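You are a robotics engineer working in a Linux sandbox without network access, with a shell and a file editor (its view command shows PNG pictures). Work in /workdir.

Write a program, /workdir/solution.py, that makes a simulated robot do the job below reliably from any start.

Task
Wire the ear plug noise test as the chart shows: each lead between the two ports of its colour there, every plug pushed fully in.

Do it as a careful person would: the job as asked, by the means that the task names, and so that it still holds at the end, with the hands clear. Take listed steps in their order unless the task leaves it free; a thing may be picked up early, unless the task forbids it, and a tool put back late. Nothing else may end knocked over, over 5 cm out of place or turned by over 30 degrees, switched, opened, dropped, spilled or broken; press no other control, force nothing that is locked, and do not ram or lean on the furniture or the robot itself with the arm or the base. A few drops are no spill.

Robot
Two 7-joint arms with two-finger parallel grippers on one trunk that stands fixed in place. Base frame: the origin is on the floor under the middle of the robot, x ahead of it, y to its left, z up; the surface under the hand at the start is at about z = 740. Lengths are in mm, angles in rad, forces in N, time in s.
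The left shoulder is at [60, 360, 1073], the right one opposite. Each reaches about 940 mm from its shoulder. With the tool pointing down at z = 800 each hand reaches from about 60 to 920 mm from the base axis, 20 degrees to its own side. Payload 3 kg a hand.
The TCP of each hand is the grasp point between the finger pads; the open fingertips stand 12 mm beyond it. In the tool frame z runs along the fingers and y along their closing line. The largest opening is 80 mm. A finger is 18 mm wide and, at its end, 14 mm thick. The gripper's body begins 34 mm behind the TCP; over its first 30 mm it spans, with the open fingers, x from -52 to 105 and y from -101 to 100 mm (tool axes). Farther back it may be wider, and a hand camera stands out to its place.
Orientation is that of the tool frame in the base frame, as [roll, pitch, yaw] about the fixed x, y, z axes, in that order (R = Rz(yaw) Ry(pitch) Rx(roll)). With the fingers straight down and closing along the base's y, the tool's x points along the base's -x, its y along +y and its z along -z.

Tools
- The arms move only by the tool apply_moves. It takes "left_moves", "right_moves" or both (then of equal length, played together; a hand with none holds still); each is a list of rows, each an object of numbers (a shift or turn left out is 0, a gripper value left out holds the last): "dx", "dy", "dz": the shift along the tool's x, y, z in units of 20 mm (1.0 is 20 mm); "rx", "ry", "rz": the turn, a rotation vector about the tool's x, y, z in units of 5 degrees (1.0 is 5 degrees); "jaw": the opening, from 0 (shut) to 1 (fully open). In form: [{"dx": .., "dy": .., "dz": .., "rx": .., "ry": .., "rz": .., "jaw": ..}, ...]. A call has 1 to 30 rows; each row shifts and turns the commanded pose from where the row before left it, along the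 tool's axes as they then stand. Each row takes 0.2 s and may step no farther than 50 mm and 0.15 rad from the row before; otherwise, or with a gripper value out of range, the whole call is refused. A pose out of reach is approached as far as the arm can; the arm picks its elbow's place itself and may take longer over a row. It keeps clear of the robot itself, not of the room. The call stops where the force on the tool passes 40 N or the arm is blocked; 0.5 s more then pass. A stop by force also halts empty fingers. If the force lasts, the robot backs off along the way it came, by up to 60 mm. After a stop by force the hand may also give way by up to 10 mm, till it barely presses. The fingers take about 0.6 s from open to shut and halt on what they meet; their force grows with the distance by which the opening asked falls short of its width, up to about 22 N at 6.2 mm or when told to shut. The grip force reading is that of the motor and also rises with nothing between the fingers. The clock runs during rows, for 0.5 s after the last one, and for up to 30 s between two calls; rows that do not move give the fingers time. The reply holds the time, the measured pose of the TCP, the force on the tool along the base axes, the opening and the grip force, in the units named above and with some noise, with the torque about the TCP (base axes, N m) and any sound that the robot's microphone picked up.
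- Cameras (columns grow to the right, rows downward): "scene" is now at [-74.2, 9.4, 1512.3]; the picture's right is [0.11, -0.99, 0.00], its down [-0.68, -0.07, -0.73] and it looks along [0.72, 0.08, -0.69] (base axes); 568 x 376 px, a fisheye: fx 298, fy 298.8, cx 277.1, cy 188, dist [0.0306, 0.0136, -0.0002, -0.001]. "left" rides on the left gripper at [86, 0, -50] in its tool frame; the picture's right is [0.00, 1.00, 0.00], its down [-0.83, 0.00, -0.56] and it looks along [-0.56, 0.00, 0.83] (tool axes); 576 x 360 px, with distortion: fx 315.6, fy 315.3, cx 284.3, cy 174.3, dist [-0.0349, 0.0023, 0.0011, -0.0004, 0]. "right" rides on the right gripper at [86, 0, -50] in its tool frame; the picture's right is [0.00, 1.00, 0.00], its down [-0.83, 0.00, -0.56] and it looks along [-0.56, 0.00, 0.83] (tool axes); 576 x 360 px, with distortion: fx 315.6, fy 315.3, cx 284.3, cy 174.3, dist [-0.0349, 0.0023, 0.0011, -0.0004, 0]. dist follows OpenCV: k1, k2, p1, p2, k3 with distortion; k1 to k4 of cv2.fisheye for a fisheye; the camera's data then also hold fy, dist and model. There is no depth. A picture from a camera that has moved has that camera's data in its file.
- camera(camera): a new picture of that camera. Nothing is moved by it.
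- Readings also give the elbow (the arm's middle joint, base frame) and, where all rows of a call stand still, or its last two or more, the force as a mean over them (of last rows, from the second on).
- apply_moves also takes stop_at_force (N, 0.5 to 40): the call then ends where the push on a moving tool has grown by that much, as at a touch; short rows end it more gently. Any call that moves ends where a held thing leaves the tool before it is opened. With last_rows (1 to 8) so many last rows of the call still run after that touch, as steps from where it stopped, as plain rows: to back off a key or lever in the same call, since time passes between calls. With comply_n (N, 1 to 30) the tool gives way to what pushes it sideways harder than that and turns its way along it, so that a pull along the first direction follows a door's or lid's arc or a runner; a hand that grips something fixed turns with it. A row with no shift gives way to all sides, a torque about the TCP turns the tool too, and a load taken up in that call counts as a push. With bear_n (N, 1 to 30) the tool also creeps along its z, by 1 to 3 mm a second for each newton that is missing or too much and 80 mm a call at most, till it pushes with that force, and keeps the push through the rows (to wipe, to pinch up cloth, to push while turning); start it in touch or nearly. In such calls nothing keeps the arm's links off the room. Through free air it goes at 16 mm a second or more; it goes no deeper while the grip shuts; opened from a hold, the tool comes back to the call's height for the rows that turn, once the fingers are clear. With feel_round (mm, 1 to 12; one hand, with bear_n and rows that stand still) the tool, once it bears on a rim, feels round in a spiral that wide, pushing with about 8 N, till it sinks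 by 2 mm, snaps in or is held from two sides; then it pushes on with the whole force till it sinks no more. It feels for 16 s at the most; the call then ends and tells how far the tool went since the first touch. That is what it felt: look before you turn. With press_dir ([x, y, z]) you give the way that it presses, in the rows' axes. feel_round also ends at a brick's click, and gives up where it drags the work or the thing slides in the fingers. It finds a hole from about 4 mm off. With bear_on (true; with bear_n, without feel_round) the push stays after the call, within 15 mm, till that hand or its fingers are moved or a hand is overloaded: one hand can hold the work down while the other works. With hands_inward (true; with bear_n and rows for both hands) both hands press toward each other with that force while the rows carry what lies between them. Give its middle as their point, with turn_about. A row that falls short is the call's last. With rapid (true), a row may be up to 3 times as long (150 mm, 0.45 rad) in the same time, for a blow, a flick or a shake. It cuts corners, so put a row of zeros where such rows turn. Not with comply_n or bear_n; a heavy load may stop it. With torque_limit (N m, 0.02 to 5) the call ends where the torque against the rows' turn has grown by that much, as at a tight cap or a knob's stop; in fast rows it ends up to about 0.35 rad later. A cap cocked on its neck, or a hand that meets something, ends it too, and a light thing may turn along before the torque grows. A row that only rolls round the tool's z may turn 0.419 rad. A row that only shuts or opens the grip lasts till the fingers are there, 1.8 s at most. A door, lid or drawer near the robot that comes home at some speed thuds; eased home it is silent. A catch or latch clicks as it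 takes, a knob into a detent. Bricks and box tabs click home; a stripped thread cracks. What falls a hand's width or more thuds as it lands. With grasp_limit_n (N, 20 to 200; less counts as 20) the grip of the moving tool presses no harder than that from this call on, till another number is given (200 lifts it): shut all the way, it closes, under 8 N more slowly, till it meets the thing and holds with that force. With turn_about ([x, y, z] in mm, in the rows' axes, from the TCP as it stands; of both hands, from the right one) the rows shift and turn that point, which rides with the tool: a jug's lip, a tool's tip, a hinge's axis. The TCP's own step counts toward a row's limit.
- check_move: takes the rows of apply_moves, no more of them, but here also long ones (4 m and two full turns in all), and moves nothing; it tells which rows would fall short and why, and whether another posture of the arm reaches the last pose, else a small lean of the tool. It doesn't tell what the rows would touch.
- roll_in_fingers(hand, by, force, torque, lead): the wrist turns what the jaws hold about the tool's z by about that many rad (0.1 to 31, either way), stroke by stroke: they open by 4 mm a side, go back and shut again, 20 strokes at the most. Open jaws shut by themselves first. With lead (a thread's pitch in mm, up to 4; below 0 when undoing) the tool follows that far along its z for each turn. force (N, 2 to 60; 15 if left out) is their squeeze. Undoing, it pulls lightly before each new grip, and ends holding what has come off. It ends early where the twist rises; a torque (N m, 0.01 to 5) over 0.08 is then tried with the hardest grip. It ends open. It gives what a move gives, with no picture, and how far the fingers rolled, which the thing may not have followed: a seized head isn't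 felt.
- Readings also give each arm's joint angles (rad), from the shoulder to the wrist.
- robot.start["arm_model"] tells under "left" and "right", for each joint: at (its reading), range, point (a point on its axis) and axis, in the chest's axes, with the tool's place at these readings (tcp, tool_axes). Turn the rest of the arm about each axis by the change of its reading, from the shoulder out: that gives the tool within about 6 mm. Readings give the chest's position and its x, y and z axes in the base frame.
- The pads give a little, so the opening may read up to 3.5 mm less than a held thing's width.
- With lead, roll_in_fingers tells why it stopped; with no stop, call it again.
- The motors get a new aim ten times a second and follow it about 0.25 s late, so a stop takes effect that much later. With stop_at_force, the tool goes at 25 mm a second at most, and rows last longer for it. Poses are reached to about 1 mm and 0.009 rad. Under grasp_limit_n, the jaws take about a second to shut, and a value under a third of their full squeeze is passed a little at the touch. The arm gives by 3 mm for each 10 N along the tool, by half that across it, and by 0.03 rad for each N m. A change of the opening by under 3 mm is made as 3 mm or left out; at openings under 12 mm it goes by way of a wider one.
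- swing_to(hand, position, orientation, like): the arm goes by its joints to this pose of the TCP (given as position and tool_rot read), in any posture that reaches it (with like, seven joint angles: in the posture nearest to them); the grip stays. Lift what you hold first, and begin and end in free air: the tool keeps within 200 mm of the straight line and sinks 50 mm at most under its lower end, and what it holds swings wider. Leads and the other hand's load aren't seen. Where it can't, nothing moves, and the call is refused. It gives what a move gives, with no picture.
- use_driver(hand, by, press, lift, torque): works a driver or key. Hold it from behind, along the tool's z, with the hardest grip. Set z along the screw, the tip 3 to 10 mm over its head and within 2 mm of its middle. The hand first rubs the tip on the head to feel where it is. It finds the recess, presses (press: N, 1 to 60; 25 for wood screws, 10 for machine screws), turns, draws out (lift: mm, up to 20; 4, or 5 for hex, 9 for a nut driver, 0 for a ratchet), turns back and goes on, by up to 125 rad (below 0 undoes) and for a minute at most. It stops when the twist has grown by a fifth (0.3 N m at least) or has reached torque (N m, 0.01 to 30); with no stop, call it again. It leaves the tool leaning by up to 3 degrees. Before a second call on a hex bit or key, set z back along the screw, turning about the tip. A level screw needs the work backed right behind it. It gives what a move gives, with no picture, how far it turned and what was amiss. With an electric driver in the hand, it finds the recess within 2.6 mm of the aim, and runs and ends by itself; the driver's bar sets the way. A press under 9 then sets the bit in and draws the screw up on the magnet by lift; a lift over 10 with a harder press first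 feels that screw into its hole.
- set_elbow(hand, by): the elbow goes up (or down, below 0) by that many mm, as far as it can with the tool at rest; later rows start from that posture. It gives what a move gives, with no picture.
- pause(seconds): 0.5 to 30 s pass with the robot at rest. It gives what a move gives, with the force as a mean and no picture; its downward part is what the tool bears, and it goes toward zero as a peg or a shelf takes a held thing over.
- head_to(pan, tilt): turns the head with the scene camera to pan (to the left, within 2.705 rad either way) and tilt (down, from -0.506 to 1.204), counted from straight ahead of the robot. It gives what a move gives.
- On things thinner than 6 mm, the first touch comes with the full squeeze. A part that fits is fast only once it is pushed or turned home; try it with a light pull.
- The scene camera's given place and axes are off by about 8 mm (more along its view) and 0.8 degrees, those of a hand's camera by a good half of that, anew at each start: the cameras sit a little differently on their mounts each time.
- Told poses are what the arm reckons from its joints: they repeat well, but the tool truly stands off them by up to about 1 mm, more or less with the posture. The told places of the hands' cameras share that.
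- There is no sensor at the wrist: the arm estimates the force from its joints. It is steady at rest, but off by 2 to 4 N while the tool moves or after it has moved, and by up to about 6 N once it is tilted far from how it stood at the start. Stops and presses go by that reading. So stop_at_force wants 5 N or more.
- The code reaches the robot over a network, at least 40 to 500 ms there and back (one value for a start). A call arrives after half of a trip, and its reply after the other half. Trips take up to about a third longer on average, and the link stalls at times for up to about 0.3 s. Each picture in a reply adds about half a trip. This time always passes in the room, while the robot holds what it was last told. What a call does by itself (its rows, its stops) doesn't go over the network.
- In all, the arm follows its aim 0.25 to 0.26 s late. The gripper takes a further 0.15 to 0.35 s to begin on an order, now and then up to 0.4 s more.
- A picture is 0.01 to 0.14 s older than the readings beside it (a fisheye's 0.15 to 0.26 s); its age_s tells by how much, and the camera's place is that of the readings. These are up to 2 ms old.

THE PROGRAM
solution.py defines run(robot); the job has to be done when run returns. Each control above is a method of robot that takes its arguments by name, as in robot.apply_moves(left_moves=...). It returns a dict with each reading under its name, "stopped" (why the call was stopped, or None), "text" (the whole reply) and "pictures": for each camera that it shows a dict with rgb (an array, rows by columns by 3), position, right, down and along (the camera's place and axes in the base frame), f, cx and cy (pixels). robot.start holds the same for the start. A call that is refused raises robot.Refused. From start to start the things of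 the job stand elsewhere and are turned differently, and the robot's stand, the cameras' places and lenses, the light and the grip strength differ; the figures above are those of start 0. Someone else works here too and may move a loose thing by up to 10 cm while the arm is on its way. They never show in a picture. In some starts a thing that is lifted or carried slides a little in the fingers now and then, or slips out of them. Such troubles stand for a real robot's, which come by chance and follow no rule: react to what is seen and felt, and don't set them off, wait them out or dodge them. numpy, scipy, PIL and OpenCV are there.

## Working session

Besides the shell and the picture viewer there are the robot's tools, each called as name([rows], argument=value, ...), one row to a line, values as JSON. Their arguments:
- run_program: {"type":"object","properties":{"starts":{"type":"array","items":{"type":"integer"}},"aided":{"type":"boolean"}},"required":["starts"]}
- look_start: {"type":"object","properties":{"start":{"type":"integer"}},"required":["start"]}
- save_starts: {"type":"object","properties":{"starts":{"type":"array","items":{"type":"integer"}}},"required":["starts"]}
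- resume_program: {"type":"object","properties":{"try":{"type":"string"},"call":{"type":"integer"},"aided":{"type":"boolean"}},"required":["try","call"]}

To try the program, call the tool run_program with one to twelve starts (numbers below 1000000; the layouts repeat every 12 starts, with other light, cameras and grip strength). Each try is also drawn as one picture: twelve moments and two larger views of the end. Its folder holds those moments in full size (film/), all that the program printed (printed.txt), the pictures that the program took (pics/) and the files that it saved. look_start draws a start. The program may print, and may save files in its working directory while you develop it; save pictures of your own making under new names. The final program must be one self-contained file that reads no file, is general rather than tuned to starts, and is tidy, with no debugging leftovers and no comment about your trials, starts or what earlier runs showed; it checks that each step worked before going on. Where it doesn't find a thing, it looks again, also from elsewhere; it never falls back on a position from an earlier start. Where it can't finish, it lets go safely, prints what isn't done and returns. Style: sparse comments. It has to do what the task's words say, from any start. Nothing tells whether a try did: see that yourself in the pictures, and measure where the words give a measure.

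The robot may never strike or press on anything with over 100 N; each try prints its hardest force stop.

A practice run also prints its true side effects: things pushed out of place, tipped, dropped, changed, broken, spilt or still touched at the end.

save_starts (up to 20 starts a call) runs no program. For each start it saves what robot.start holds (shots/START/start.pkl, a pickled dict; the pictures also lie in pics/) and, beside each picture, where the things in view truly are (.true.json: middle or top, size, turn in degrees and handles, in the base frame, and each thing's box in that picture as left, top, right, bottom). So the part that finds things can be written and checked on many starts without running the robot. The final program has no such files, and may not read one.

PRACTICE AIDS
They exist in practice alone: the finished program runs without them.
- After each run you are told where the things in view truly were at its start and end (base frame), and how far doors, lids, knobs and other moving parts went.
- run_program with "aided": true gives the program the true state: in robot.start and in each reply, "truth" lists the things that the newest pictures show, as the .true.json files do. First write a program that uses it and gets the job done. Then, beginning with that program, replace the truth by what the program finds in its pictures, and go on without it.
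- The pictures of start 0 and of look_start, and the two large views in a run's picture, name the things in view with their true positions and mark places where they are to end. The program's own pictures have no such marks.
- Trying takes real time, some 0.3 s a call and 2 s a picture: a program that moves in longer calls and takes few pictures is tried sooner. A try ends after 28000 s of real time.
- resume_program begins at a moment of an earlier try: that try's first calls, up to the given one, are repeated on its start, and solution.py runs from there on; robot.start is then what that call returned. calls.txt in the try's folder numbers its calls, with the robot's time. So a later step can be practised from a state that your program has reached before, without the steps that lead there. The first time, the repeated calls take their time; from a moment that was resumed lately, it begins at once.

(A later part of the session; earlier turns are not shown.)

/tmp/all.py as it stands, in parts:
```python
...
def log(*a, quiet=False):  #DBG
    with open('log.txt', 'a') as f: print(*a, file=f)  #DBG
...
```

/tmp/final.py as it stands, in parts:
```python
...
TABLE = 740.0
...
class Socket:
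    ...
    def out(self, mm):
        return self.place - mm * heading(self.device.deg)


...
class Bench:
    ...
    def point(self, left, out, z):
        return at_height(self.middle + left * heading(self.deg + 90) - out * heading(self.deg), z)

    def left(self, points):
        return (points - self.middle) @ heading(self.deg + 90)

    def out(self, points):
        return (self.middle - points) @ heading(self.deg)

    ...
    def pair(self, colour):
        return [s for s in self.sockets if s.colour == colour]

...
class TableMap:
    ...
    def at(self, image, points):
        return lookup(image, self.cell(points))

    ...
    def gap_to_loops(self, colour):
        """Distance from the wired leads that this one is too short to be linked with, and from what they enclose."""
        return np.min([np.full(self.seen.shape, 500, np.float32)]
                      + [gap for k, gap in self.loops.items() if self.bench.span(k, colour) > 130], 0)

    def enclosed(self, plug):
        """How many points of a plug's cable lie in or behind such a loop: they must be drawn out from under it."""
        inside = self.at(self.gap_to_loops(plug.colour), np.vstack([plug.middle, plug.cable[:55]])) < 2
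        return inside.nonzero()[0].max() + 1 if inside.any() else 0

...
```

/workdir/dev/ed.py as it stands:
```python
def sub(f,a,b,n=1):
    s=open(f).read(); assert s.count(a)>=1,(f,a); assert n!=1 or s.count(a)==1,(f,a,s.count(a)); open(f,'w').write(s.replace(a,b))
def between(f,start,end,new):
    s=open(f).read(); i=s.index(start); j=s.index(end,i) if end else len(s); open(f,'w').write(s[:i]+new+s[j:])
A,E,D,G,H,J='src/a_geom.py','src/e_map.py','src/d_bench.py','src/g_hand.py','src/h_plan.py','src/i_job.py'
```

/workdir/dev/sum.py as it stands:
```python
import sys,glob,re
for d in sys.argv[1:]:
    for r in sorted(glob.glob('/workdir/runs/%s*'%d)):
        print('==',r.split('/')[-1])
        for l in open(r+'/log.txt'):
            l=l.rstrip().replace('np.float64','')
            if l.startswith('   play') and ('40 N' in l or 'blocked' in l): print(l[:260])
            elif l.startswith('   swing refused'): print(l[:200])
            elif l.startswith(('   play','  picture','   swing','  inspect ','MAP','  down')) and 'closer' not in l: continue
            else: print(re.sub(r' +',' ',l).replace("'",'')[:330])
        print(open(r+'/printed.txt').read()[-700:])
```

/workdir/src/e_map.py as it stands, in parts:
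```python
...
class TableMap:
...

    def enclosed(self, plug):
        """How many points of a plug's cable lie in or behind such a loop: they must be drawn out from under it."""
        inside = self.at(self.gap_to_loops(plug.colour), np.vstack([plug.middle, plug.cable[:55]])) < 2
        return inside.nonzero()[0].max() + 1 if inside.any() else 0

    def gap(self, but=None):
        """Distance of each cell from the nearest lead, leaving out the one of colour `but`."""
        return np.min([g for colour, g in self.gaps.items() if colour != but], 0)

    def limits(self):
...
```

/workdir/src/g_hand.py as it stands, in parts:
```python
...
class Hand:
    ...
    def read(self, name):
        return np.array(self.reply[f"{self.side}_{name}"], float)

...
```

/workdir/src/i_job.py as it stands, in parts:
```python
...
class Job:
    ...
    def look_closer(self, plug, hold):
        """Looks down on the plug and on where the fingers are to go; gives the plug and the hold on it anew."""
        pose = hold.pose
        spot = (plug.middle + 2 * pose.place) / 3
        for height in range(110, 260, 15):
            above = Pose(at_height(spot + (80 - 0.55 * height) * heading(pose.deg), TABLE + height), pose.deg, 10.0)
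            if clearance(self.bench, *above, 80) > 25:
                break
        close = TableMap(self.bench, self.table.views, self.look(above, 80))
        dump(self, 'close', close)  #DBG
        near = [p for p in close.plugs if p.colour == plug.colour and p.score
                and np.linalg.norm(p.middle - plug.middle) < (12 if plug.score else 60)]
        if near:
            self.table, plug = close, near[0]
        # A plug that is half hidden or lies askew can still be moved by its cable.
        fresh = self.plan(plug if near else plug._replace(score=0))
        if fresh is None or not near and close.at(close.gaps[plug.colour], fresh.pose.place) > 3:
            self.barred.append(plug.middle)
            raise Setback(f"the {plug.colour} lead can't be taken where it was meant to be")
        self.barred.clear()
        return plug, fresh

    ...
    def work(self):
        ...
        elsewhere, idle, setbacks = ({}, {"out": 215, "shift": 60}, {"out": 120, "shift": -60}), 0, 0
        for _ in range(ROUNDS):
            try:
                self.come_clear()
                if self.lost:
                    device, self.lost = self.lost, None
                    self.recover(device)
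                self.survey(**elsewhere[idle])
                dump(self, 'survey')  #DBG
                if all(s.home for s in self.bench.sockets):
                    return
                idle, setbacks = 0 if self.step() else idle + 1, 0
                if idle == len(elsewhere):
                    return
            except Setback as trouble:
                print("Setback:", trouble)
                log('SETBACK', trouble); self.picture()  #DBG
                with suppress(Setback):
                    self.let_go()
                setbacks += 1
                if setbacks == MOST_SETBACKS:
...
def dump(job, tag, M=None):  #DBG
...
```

```bash
cd /workdir; python3 dev/sum.py 045_start150 | grep -v "ring off\|push back\|shut in\|inspect\|^ push \[\|^ poke\|^ again\|^ held\|^Setback" | cut -c1-170 | tail -90
```

```text
 lay red at (-218, 179, -129)
 pinch -196.0 103.0 deg -112 tilt 24 open 25 over 16 fwd True cost 2.6
options [(r, -234, 181, -129, 1, 0), (r, 199, 135, 60, 1, 0), (y, 305, 181, 51, 0, 0), (y, -149, 132, -125, 0, 0), (g, -235, 132, -124, 1, 0), (g, -63, 36, -129, 1, 0)]
 grip red 188.0 133.0 59 skew 0 tilt 31 behind 27 -> test ears RIGHT back 0
 pushed test ears RIGHT snap slid -1.6 short 0.0 F [-4.3 -0.5 -1. ]
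options [(r, -242, 180, -148, 1, 0), (y, 305, 181, 51, 1, 0), (y, -149, 133, -126, 1, 0), (g, -236, 135, -119, 1, 0), (g, -59, 30, -109, 1, 0)]
 grip red -232.0 178.0 -147 skew 0 tilt 31 behind 27 -> level meter RIGHT back 0
 pushed level meter RIGHT snap slid -0.7 short 0.0 F [-4.2 3.1 -1.9]
options [(y, 305, 181, 51, 1, 0), (y, -149, 132, -126, 1, 0), (g, -236, 136, -114, 0, 0), (g, -60, 30, -105, 0, 0)]
 lay green at (-10, 64, -42)
 pinch -6.0 66.0 deg -51 tilt 16 open 39 over 40 fwd True cost 2.9
   play 1 {} [682.3 139.3 754.2] F [-0.3  2.4  0.9] op 19.2 q [ 0.2  0.8  0.2  1.9  0.1  0.2 -0.8]  stopped in row 1 (left hand): the force on the tool passed its limit a
 SHED 60
options [(y, 305, 181, 51, 1, 0), (y, -149, 132, -124, 1, 0), (g, -239, 133, -122, 0, 0), (g, 21, 62, -104, 0, 0)]
 lay green at (31, 84, -34)
 pinch 58.0 86.0 deg -68 tilt 24 open 25 over 20 fwd True cost 2.9
options [(y, 305, 181, 50, 0, 0), (y, -149, 131, -128, 0, 0), (g, 154, 186, 105, 0, 0), (g, -213, 127, -120, 0, 0)]
 lay yellow at (-121, 184, -117)
 pinch -147.0 133.0 deg -139 tilt 0 open 24 over -20 fwd True cost 2.8
options [(y, -131, 180, -134, 1, 0), (y, 317, 185, 51, 1, 0), (g, 161, 196, 111, 0, 0), (g, -180, 166, -126, 0, 0)]
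 lay green at (-227, 160, -94) regrip
 pinch -177.0 167.0 deg -124 tilt 0 open 19 over -20 fwd True cost -1.1
 regrip: off [-0. 0.4 0.2]
 grip green -218.0 168.0 -94 skew 31 tilt 31 behind 27 -> level meter POWER back 0
 trouble with plug in hand
SETBACK the green plug missed the level meter POWER socket
 level meter [672.5 42. 780.5] -45.0
options [(y, 268, 178, 54, 1, 0), (y, -167, 216, -124, 1, 0), (g, 159, 209, 82, 1, 0), (g, -241, 157, -101, 1, 0)]
 lay green at (-265, 115, -112) regrip
 pinch -238.0 160.0 deg -101 tilt 0 open 19 over -20 fwd True cost -0.9
 regrip: off [-0.2 -0.1 0.1]
 grip green -254.0 120.0 -112 skew -11 tilt 31 behind 27 -> level meter POWER back 0
 rock
 pushed level meter POWER snap slid -0.9 short 0.0 F [-1.6 1.3 0.6]
options [(y, 268, 179, 55, 0, 0), (y, -172, 214, -136, 0, 0), (g, 151, 213, 64, 1, 0)]
 grip green 141.0 210.0 64 skew 0 tilt 31 behind 27 -> battery pack POWER back 0
 pushed battery pack POWER snap slid -0.2 short 0.0 F [-1.7 1. 0.3]
options [(y, 267, 181, 55, 0, 0), (y, -170, 205, -152, 0, 23)]
SETBACK the yellow lead cant be taken where it was meant to be
options [(y, 267, 181, 55, 0, 0), (y, -170, 205, -153, 0, 23)]
 grip yellow 256.0 180.0 55 skew 0 tilt 31 behind 27 -> speaker INPUT back 0
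 rock
 pushed speaker INPUT snap slid 0.1 short 0.0 F [-2.9 1.5 -1. ]
options [(y, -134, 146, -128, 0, 9)]
options [(y, -135, 145, -126, 0, 0)]
 lay yellow at (42, 185, -100) regrip
 pinch -132.0 148.0 deg -126 tilt 0 open 19 over -17 fwd True cost 5.4
 regrip: off [0.1 0.4 1.3]
 grip yellow 52.0 192.0 -100 skew 26 tilt 31 behind 27 -> level meter TONE back 0
SETBACK the yellow lead is not in the fingers
 press in level meter POWER [ 3.5 7. -10. ]
 pushed level meter POWER slid 1.9 short 0.0 F [-5.2 -2.5 -0.8]
options [(y, 18, 180, -136, 0, 0)]
SETBACK the yellow lead cant be taken where it was meant to be
options [(y, 18, 179, -134, 0, 0)]
options [(y, 17, 179, -134, 0, 0)]
 lay yellow at (-18, 178, -107) regrip
 pinch 17.0 180.0 deg -135 tilt 0 open 19 over -23 fwd True cost 1.4
 regrip: off [ 0.3 -0.1 0.1]
 grip yellow -13.0 181.0 -107 skew 28 tilt 31 behind 21 -> level meter TONE back 0
SETBACK the yellow lead is not in the fingers
options [(y, -34, 180, -104, 0, 0)]
 grip yellow -30.0 184.0 -89 skew 15 tilt 31 behind 21 -> level meter TONE back 0
 trouble with plug in hand
SETBACK the yellow plug missed the level meter TONE socket
 level meter [671.1 43.3 780.4] -46.5
 level meter [671.4 43.5 780. ] -47.0
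options [(y, -55, 186, -119, 0, 0)]
 lay yellow at (-68, 198, -127) regrip
 pinch -53.0 188.0 deg -124 tilt 0 open 19 over -17 fwd True cost 0.6
 regrip: off [-0.1 0.4 3.6]
SETBACK the fingers met something above the table
options [(y, -64, 188, -114, 0, 0)]
 lay yellow at (44, 143, -87) regrip
 pinch -72.0 186.0 deg -117 tilt 0 open 19 over -29 fwd True cost 0.7
 regrip: off [-0.2 -0.8 3.4]
SETBACK the fingers met something above the table
options [(y, 36, 147, -155, 0, 0)]
 lay yellow at (-13, 195, -111) regrip
 pinch 36.0 150.0 deg -159 tilt 0 open 19 over -20 fwd True cost 0.5
 regrip: off [0.3 0.2 3.6]
SETBACK the fingers met something above the table
options [(y, -4, 186, -112, 0, 0)]
 grip yellow -0.0 188.0 -142 skew -29 tilt 31 behind 21 -> level meter TONE back 0
 pushed level meter TONE slid -4.8 short 5.5 F [-4. 3.2 -0.2]
 new grip 4.8
 rock
 pushed level meter TONE snap slid -0.4 short 0.0 F [-4.8 2.5 -1.7]
All eight plugs are seated.
```

```bash
cd /workdir; cat > /tmp/e3.py <<'E'
exec(open('dev/ed.py').read())
between(E,"    def enclosed(self, plug):","    def gap(self, but=None):",'''    def enclosed(self, plug):
        """How many points of a plug's cable must be drawn out from under such a loop, if one bars its way along the row."""
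        bench, gap = self.bench, self.gap_to_loops(plug.colour)
        goal = bench.point(bench.left(bench.pair(plug.colour)[0].place), bench.out(plug.middle), TABLE)
        inside = self.at(gap, np.vstack([plug.middle, plug.cable[:55]])) < 2
        barred = self.at(gap, np.linspace(plug.middle, goal, 40)).min() < 10
        return inside.nonzero()[0].max() + 1 if inside.any() and barred else 0

''')
sub(J,'''        dump(self, 'close', close)  #DBG
''','''        close.loops = {k: close.loops[k] for k in self.table.loops}
        dump(self, 'close', close)  #DBG
''')
sub(J,'''                dump(self, 'survey')  #DBG
''','''                dump(self, 'survey')  #DBG
                # As a last resort, a lead may be taken through the loop of another.
                if idle == len(elsewhere) - 1:
                    self.table.loops.clear()
''')
E
python3 /tmp/e3.py; python3 - <<'E'
import glob,re
for r in sorted(glob.glob('/workdir/runs/04[145]*'))+sorted(glob.glob('/workdir/runs/037*')):
    try: L=open(r+'/log.txt').read().splitlines()
    except: continue
    m=None;o=[]
    for l in L:
        if l.startswith('MAP'): m=int(l[7:9])
        if l.startswith('options'):
            e=[t for t in eval(l[8:]) if t[-1]]
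            if e: o.append((m,[(t[0],t[1],t[2],t[-1]) for t in e]))
    if o: print(r[-12:],o)
E
```

```text
041_start122 [(19, [('y', -184, 180, 12)])]
045_start145 [(25, [('g', 254, 221, 55), ('g', -189, 156, 56)]), (26, [('g', -189, 156, 56)]), (28, [('g', -188, 156, 56)]), (29, [('g', 255, 221, 56), ('g', -188, 156, 56)])]
045_start150 [(27, [('y', -170, 205, 23)]), (29, [('y', -170, 205, 23)]), (31, [('y', -134, 146, 9)])]
```

```bash
cd /workdir; python3 dev/t31.py 045_start145 25 26 27 28 29 045_start150 27 29 31 041_start122 19 045_start145 21
```

```text
045_start145 25 g(254,221) g(-189,157) | g grip green(254,221) skew 0 tilt 31 behind 27 -> level meter POWER 2.1s
045_start145 26 g(254,221) g(-189,157) | g grip green(254,221) skew 0 tilt 31 behind 27 -> level meter POWER 2.0s
045_start145 27 g(256,222)E56 g(-189,157) | g grip green(-189,157) skew 0 tilt 31 behind 27 -> level meter POWER 2.4s
045_start145 28 g(254,221) g(-188,157) | g grip green(254,221) skew 0 tilt 31 behind 27 -> level meter POWER 2.0s
045_start145 29 g(255,222) g(-188,157) | g grip green(255,222) skew 0 tilt 31 behind 27 -> level meter POWER 2.1s
045_start150 27 y(267,180) y(-170,204) | y grip yellow(-170,204) skew 0 tilt 31 behind 27 -> level meter TONE 2.1s
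045_start150 29 y(267,180) y(-170,204) | y grip yellow(-170,204) skew 0 tilt 31 behind 27 -> level meter TONE 1.9s
045_start150 31 y(-134,145)E9 | y NONE 2.7s
041_start122 19 y(274,154) y(-184,181)E12 | y fetch yellow(-184,181) over 60 tilt 8 cost 3.9  to (-27,97,-28) 2.9s
045_start145 21 y(261,163) y(9,82) g(254,222) g(-189,157) | yg grip yellow(261,163) skew 0 tilt 31 behind 27 -> speaker INPUT 1.7s
```

View /tmp/m.png

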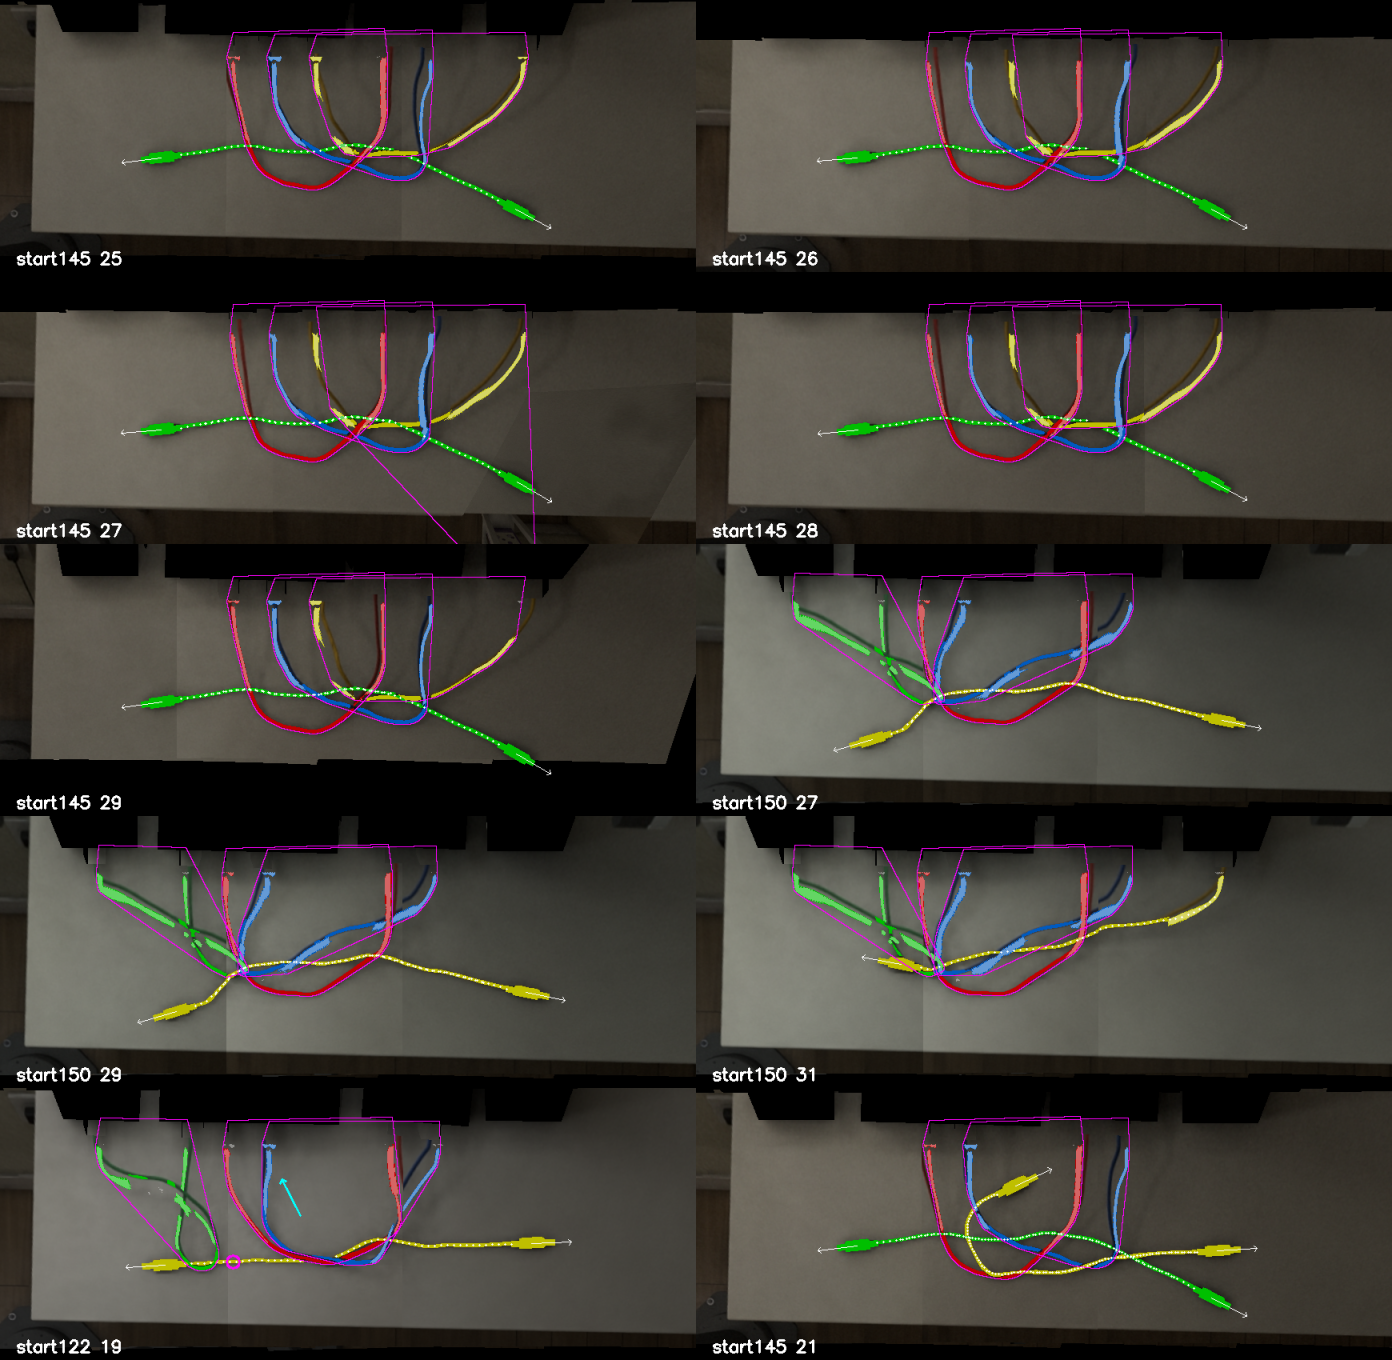

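```bash
cd /workdir && grep -n "loops" src/*.py && grep -n "def attached" -A32 src/e_map.py
```

```text
src/e_map.py:106:        self.loops = {k: self.gap_to_hull(np.vstack([self.attached(k)] + [s.place for s in bench.pair(k)])) for k in wired}
src/e_map.py:174:    def gap_to_loops(self, colour):
src/e_map.py:177:                      + [gap for k, gap in self.loops.items() if self.bench.span(k, colour) > 130], 0)
src/e_map.py:181:        bench, gap = self.bench, self.gap_to_loops(plug.colour)
src/e_map.py:211:        table.bench, table.gaps, table.loops = deepcopy(self.bench), dict(self.gaps), dict(self.loops)
src/e_map.py:216:            table.gap_busy, table.loops[colour] = np.minimum(table.gap_busy, table.gaps[colour]), self.gap_to_hull(arch)
src/h_plan.py:188:                   + 5 * crowding(table.gap_to_loops(plug.colour), (-150, GRIP_BACK), 0, 45))
src/h_plan.py:226:    if out < 175 and later.at(later.gap_to_loops(plug.colour), plug.middle) < 30:
src/i_job.py:341:        close.loops = {k: close.loops[k] for k in self.table.loops}
src/i_job.py:705:                    self.table.loops.clear()
157:    def attached(self, colour):
158-        """Points of a wired lead, without stray specks of its colour."""
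159-        labels, _ = ndimage.label(self.gaps[colour] < 12)
160-        return self.points[(self.gaps[colour] == 0) & (np.bincount(labels.ravel())[labels] > 2000)]
161-
162-    @staticmethod
163-    def gap_to(mask):
164-        return np.minimum(cv2.distanceTransform((~mask).astype(np.uint8), cv2.DIST_L2, 5), 500)
165-
166-    def gap_to_plugs(self, but=None):
167-        return self.gap_to(self.footprint([p for p in self.plugs if but is None or p.middle is not but.middle]))
168-
169-    def gap_to_hull(self, points):
170-        mask = np.zeros(self.seen.shape, np.uint8)
171-        self.draw(mask, points)
172-        return self.gap_to(mask > 0)
173-
174-    def gap_to_loops(self, colour):
175-        """Distance from the wired leads that this one is too short to be linked with, and from what they enclose."""
176-        return np.min([np.full(self.seen.shape, 500, np.float32)]
177-                      + [gap for k, gap in self.loops.items() if self.bench.span(k, colour) > 130], 0)
178-
179-    def enclosed(self, plug):
180-        """How many points of a plug's cable must be drawn out from under such a loop, if one bars its way along the row."""
181-        bench, gap = self.bench, self.gap_to_loops(plug.colour)
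182-        goal = bench.point(bench.left(bench.pair(plug.colour)[0].place), bench.out(plug.middle), TABLE)
183-        inside = self.at(gap, np.vstack([plug.middle, plug.cable[:55]])) < 2
184-        barred = self.at(gap, np.linspace(plug.middle, goal, 40)).min() < 10
185-        return inside.nonzero()[0].max() + 1 if inside.any() and barred else 0
186-
187-    def gap(self, but=None):
188-        """Distance of each cell from the nearest lead, leaving out the one of colour `but`."""
189-        return np.min([g for colour, g in self.gaps.items() if colour != but], 0)
```

```bash
cd /workdir && sed -n 85,157p src/e_map.py && sed -n 328,350p src/i_job.py && sed -n 670,760p src/i_job.py
```

```text
        self.sources = views + ([close] if close else [])
        chromas = np.array([view.sample(view.chroma, self.points) for view in self.sources])
        shown = np.array([view.shows(self.points) for view in self.sources])
        distances = np.array([np.where(seen & ~self.hidden(view), np.linalg.norm(self.points - view.eye, axis=2), np.inf)
                              for view, seen in zip(self.sources, shown)])
        self.source, self.seen = distances.argmin(0), np.isfinite(distances.min(0))
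        c = np.take_along_axis(chromas, self.source[None, ..., None], 0)[0] * self.seen[..., None]
        narrow = stand_out(c, 51)
        self.tints = {k: np.minimum(tint(narrow, k), tint(c, k)) for k in PIGMENTS}
        aloft = np.zeros(self.seen.shape, bool)
        for colour in {s.colour for s in bench.sockets if s.filled}:
            layers = tint(chromas[:len(views)], colour) * shown[:len(views)]
            flat = np.where(shown[:len(views)].sum(0) > 1, cv2.dilate(self.match(layers, (0, 3, 6)), np.ones((3, 3))), 1)
            flat = np.minimum(self.tints[colour], flat)
            raised = self.match(layers * (self.gap_to(flat > 0.3) > 4), range(9, 42, 3)) * (bench.out(self.points) > 30)
            self.tints[colour] = np.maximum(flat, raised)
            aloft |= raised > 0.3
        self.plugs = [p for colour in PIGMENTS for p in self.find_plugs(colour)]
        self.gaps = {k: self.gap_to(self.cells_of(k)) for k in PIGMENTS}
        self.gap_aloft, self.gap_busy = self.gap_to(aloft), self.gap_to(np.zeros_like(aloft))
        wired = [k for k in PIGMENTS if all(s.filled for s in bench.pair(k))]
        self.loops = {k: self.gap_to_hull(np.vstack([self.attached(k)] + [s.place for s in bench.pair(k)])) for k in wired}

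    def match(self, layers, heights):
        """Where two of the pictures' layers agree on a thing at one of these heights."""
        matches = []
        for height in heights:
            warped = []
            for view, layer in zip(self.views, layers):
                scale = 1 / (1 - height / (view.eye[2] - TABLE - 3))
                warp = np.column_stack([scale * np.eye(2), (1 - scale) * self.cell(view.eye)])
                warped.append(cv2.warpAffine(layer, warp, layer.shape[::-1], flags=cv2.INTER_LINEAR | cv2.WARP_INVERSE_MAP))
            matches.append(np.sort(warped, 0)[-2])
        return np.max(matches, 0)

    def cell(self, points):
        return np.stack([self.bench.left(points), self.bench.out(points)], -1) - self.corner

    def at(self, image, points):
        return lookup(image, self.cell(points))

    def draw(self, mask, points):
        cv2.fillConvexPoly(mask, cv2.convexHull(np.round(self.cell(points)).astype(np.int32)), 1)

    def hidden(self, view):
        mask = np.zeros(self.points.shape[:2], np.uint8)
        for block in self.bench.blocks():
            rays = block.corners() - view.eye
            self.draw(mask, view.eye + rays * ((TABLE - view.eye[2]) / np.minimum(rays[:, 2], -20))[:, None])
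        return cv2.dilate(mask, np.ones((5, 5), np.uint8)) > 0

    def footprint(self, plugs):
        mask = np.zeros(self.points.shape[:2], np.uint8)
        for plug in plugs:
            kind = self.bench.pair(plug.colour)[0].kind
            for back, front, half in ((-BODY / 2, BODY / 2, kind.radius), (-BODY / 2 - RELIEF, BODY / 2 + kind.pin, 3.5)):
                self.draw(mask, lattice(plug.middle, heading(plug.deg), [back, front],
                                        heading(plug.deg + 90), [-half, half]).reshape(-1, 3))
        return mask > 0

    def trail(self, points, width):
        mask = np.zeros(self.seen.shape, np.uint8)
        return cv2.polylines(mask, [np.round(self.cell(points)).astype(np.int32)], False, 1, width) > 0

    def coloured(self, colour):
        labels, _ = ndimage.label(self.tints[colour] > 0.24, np.ones((3, 3)))
        return (np.bincount(labels.ravel()) > 25)[labels] & (labels > 0)

    def cells_of(self, colour):
        plugs = [p for p in self.plugs if p.colour == colour]
        return np.any([self.coloured(colour), self.footprint(plugs)] + [self.trail(p.cable, 2) for p in plugs], 0)

    def attached(self, colour):
                    return plug, hold
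            self.order.append(self.order.pop(0))
        return None

    def look_closer(self, plug, hold):
        """Looks down on the plug and on where the fingers are to go; gives the plug and the hold on it anew."""
        pose = hold.pose
        spot = (plug.middle + 2 * pose.place) / 3
        for height in range(110, 260, 15):
            above = Pose(at_height(spot + (80 - 0.55 * height) * heading(pose.deg), TABLE + height), pose.deg, 10.0)
            if clearance(self.bench, *above, 80) > 25:
                break
        close = TableMap(self.bench, self.table.views, self.look(above, 80))
        close.loops = {k: close.loops[k] for k in self.table.loops}
        dump(self, 'close', close)  #DBG
        near = [p for p in close.plugs if p.colour == plug.colour and p.score
                and np.linalg.norm(p.middle - plug.middle) < (12 if plug.score else 60)]
        if near:
            self.table, plug = close, near[0]
        # A plug that is half hidden or lies askew can still be moved by its cable.
        fresh = self.plan(plug if near else plug._replace(score=0))
        if fresh is None or not near and close.at(close.gaps[plug.colour], fresh.pose.place) > 3:
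            self.barred.append(plug.middle)
        try:
            plug, hold = self.look_closer(plug, hold)
            self.move(plug, hold)
        except Setback:
            self.failures[socket] += 3
            raise
        finally:
            self.tried[plug.colour].append(hold.pose.place)
        return True

    def recover(self, device):
        """Finds a device that has moved, and sets it against the rail again if it came forward."""
        before = [self.bench.out(s.place) for s in device.sockets]
        self.find_again(device)
        if np.max([self.bench.out(s.place) for s in device.sockets] - np.array(before)) > 3:
            self.back_up(device)
            self.find_again(device)

    def work(self):
        try:
            self.prepare()
        except Setback as trouble:
            print("Setback:", trouble)
            self.prepare()
        elsewhere, idle, setbacks = ({}, {"out": 215, "shift": 60}, {"out": 120, "shift": -60}), 0, 0
        for _ in range(ROUNDS):
            try:
                self.come_clear()
                if self.lost:
                    device, self.lost = self.lost, None
                    self.recover(device)
                self.survey(**elsewhere[idle])
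                dump(self, 'survey')  #DBG
                # As a last resort, a lead may be taken through the loop of another.
                if idle == len(elsewhere) - 1:
                    self.table.loops.clear()
                if all(s.home for s in self.bench.sockets):
                    return
                idle, setbacks = 0 if self.step() else idle + 1, 0
                if idle == len(elsewhere):
                    return
            except Setback as trouble:
                print("Setback:", trouble)
                log('SETBACK', trouble); self.picture()  #DBG
                with suppress(Setback):
                    self.let_go()
                setbacks += 1
                if setbacks == MOST_SETBACKS:
                    break
        self.swing_over(self.free_air(self.hand.pose))


def run(robot):
    job = Job(robot)
    try:
        job.work()
    except Setback as trouble:
        print("Gave up:", trouble)
    missing = [s.name for s in job.bench.sockets if not s.home] if job.bench else ["any socket"]
    print("Not done: no plug is seated in " + ", ".join(missing) if missing else "All eight plugs are seated.")
def dump(job, tag, M=None):  #DBG
    M = M or job.table; im = np.zeros(M.points.shape, np.float32)  #DBG
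    for i, v in enumerate(M.sources): im[M.source == i] = v.sample(v.rgb, M.points[M.source == i])  #DBG
    im[M.gap_aloft == 0] = 200  #DBG
    im = np.ascontiguousarray(np.clip(im, 0, 255).astype(np.uint8)); I = lambda p: tuple(int(round(x)) for x in M.cell(p))  #DBG
    for p in M.plugs:  #DBG
        cv2.arrowedLine(im, I(p.middle), I(p.middle + 50 * heading(p.deg)), (255, 255, 255), 1)  #DBG
        for q in p.cable[::3]: cv2.circle(im, I(q), 1, (255, 255, 255), -1)  #DBG
    job.dumps = getattr(job, 'dumps', 0) + 1; name = 'map%02d_%s' % (job.dumps, tag); cv2.putText(im, name, (90, 30), 0, 0.7, (255, 0, 255), 2)  #DBG
    cv2.imwrite(name + '.jpg', im[:340, 80:1000, ::-1]); log('MAP', name, 'clock', job.hand.reply['clock'])  #DBG
    import pickle; b = job.bench; pickle.dump(dict(middle=b.middle, deg=b.deg, devices=[(d.face, d.deg) for d in b.devices], sockets=[(s.colour, s.filled, s.home) for s in b.sockets], views=[v.pic['n'] for v in M.sources], limits=b.limits, tried=dict(job.tried), order=job.order, mount=job.mount), open(name + '.pkl', 'wb'))  #DBG
```

```bash
cd /workdir && grep -n "def margin" -A8 src/*.py && sed -n 70,86p src/e_map.py && cat dev/t31.py | head -40
```

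```text
src/d_bench.py:61:    def margin(self, points):
src/d_bench.py-62-        """How far points are inside the limits toward the table's near end and its front edge."""
src/d_bench.py-63-        low, high = self.limits or ((-np.inf, 0), (0, np.inf))
src/d_bench.py-64-        return np.minimum(self.left(points) - low[0], high[1] - self.out(points))
src/d_bench.py-65-
src/d_bench.py-66-    def align(self):
src/d_bench.py-67-        """Lays the row's line through the sockets; a device with only one is taken to stand square to it."""
src/d_bench.py-68-        places = np.array([s.place for s in self.sockets])
src/d_bench.py-69-        self.deg -= np.degrees(np.arctan(np.polyfit(self.left(places), -self.out(places), 1)[0]))

def on_fingers(view):
    """Whether the hand's camera shows a cable so close by, where the fingers are, that it must hang on them."""
    disc, band = cv2.getStructuringElement(cv2.MORPH_ELLIPSE, (15, 15)), view.chroma[-90:]
    return any(cv2.morphologyEx(np.uint8(tint(band, k) > 0.4), cv2.MORPH_OPEN, disc).sum() > 1400 for k in PIGMENTS)


class TableMap:
    """The leads as they lie before the devices, at 1 mm a cell, from a row of pictures and maybe a `close` one."""

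    def __init__(self, bench, views, close=None):
        self.bench, self.views = bench, views
        self.corner = np.array([-520.0, -40.0])
        self.points = lattice(bench.point(*self.corner, TABLE + 3), heading(bench.deg + 90), np.arange(1040),
                              -heading(bench.deg), np.arange(400))
        self.sources = views + ([close] if close else [])
        chromas = np.array([view.sample(view.chroma, self.points) for view in self.sources])
# what would the job choose at these maps?  t31.py run n n ...
exec(open('/workdir/dev/off.py').read())
import time
class H:
    def can_reach(self,p): return True
def job_at(run,n):
    b,views,st=state(run,n)
    M=TableMap(b,views[:3],views[3] if len(views)>3 else None)
    J=Job.__new__(Job); J.bench,J.table,J.hand=b,M,H()
    J.failures,J.presses,J.tried=Counter(),Counter(),defaultdict(list); J.barred=[]; J.order=st.get('order',[st.get('wiring')])
    return J
def say(J,c):
    b=J.bench
    if c is None: return 'NONE'
    p,st=c; t='%s(%.0f,%.0f)'%(p.colour,b.left(p.middle),b.out(p.middle))
    if st.lay:
        lay=st.lay; d=lay.deg+180*(not st.forward); q=lay.place+(st.overhang+25)*heading(d)
        return 'fetch %s over %d tilt %d cost %.1f %s to (%.0f,%.0f,%.0f)'%(t,st.overhang,st.pose.tilt,st.cost,'REGRIP'*bool(st.regrip),b.left(q),b.out(q),wrap(d-b.deg))
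    return 'grip %s skew %.0f tilt %d behind %d -> %s'%(t,wrap(st.pose.deg-p.deg),st.pose.tilt,st.overhang+40,J.socket_for(p).name)
if __name__=='__main__':
  ims=[]
  for a in sys.argv[1:]:
    if '_' in a: run=a; continue
    t=time.time(); J=job_at(run,int(a)); c=J.choose(); b,M=J.bench,J.table
    print(run,a,' '.join('%s(%.0f,%.0f)%s%s'%(p.colour[0],b.left(p.middle),b.out(p.middle),'?'*(not p.score),'E%d'%M.enclosed(p) if M.enclosed(p) else '') for p in M.plugs),'|',''.join(k[0] for k in J.order),say(J,c),'%.1fs'%(time.time()-t))
    im=drawmap(M); I=lambda p: tuple(int(round(x)) for x in M.cell(p))
    for g in M.loops.values(): im[(g>0)&(g<1.5)]=(255,0,255)
    if c and c[1].lay:
        st=c[1]; d=st.lay.deg+180*(not st.forward); q=st.lay.place+(st.overhang+25)*heading(d)
        cv2.circle(im,I(st.pose.place),8,(255,0,255),2); cv2.arrowedLine(im,I(q-25*heading(d)),I(q+25*heading(d)),(0,255,255),2)
    cv2.putText(im,run[4:]+' '+a,(150,330),0,0.7,(255,255,255),2); ims.append(im[:340,130:1000])
  save('/tmp/m.png',cv2.resize(tile(ims,2),None,fx=.8,fy=.8,interpolation=cv2.INTER_AREA))
```

```bash
cd /workdir && grep -n "limits" src/*.py | grep -v DBG && python3 - <<'E'
exec(open('dev/ed.py').read())
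sub(J,"close.loops = {k: close.loops[k] for k in self.table.loops}","close.loops = self.table.loops")
E
grep -n "close.loops" src/i_job.py; grep -n "def find_limits" -A25 src/*.py | head -50
```

```text
src/d_bench.py:48:        self.middle, self.deg, self.limits = middle, deg, None
src/d_bench.py:62:        """How far points are inside the limits toward the table's near end and its front edge."""
src/d_bench.py:63:        low, high = self.limits or ((-np.inf, 0), (0, np.inf))
src/e_map.py:191:    def limits(self):
src/h_plan.py:152:    (low, high), (root, length), loose = bench.limits, far_end(table, plug), anchor(bench, plug.colour) is None
src/i_job.py:227:        if bench.limits is None and self.table.plugs:
src/i_job.py:228:            bench.limits = self.table.limits()
341:        close.loops = self.table.loops
```

```bash
cd /workdir && python3 dev/build.py final && python3 dev/lint.py; wc solution.py; cp -r src old/src_046; cp solution.py old/solution_046.py; python3 -c "import ast;ast.parse(open('solution.py').read())"; grep -n "#" solution.py | cut -c1-170; grep -nE "DBG|open\(|pickle|truth|imwrite|log\(" solution.py
```

```text
1840 lines
undefined set()
long 446 139
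long 1154 136
 1840 11813 96790 solution.py
26:# Name, width, depth, height and sockets (name, place to the left of the middle, plug), from left to right.
34:# Hue, hue tolerance (degrees) and full strength in log chroma.
400:# A plug that doesn't show has a score of 0, and about `unseen` mm of its cable don't show either.
924:# Cost, distance behind the plug's nose, skew and tilt of the grips from which a plug can go into a socket.
929:# A way to take a lead; `overhang` counts from the end of the plug's relief, below 0 on its body.
930:# With `lay`, the plug is moved to a better place, where the fingers may change to the hold `regrip`.
1153:# How far to the left of a socket's place and how far above it the pin tries for the hole, in this order.
1284:        # Cables may hide some of the sockets; those that show are taken for the nearest known ones.
1480:        # A plug that is half hidden or lies askew can still be moved by its cable.
1548:        # A cable that is let go close to the table springs up between the fingers and catches on them.
1623:        slip[0] = np.interp(slip[0], (-18, -4.5, 2, 13), (-13.5, 0, 0, 7.7))  # depth is seen poorly
1625:        # A rear end that sits high was lifted by its cable while the nose lay on the table.
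1697:        # A power plug's pin is too short to hold it unless it is home.
1738:        # A plug that was home already makes no sound; the next pictures tell.
1815:                # As a last resort, a lead may be taken through the loop of another.
67:    r, g, b = np.moveaxis(np.log(cv2.GaussianBlur(rgb, (0, 0), 0.7) + 4), -1, 0)
91:        self.log = np.log(cv2.GaussianBlur(self.rgb.mean(2), (0, 0), 0.6) + 8)
```

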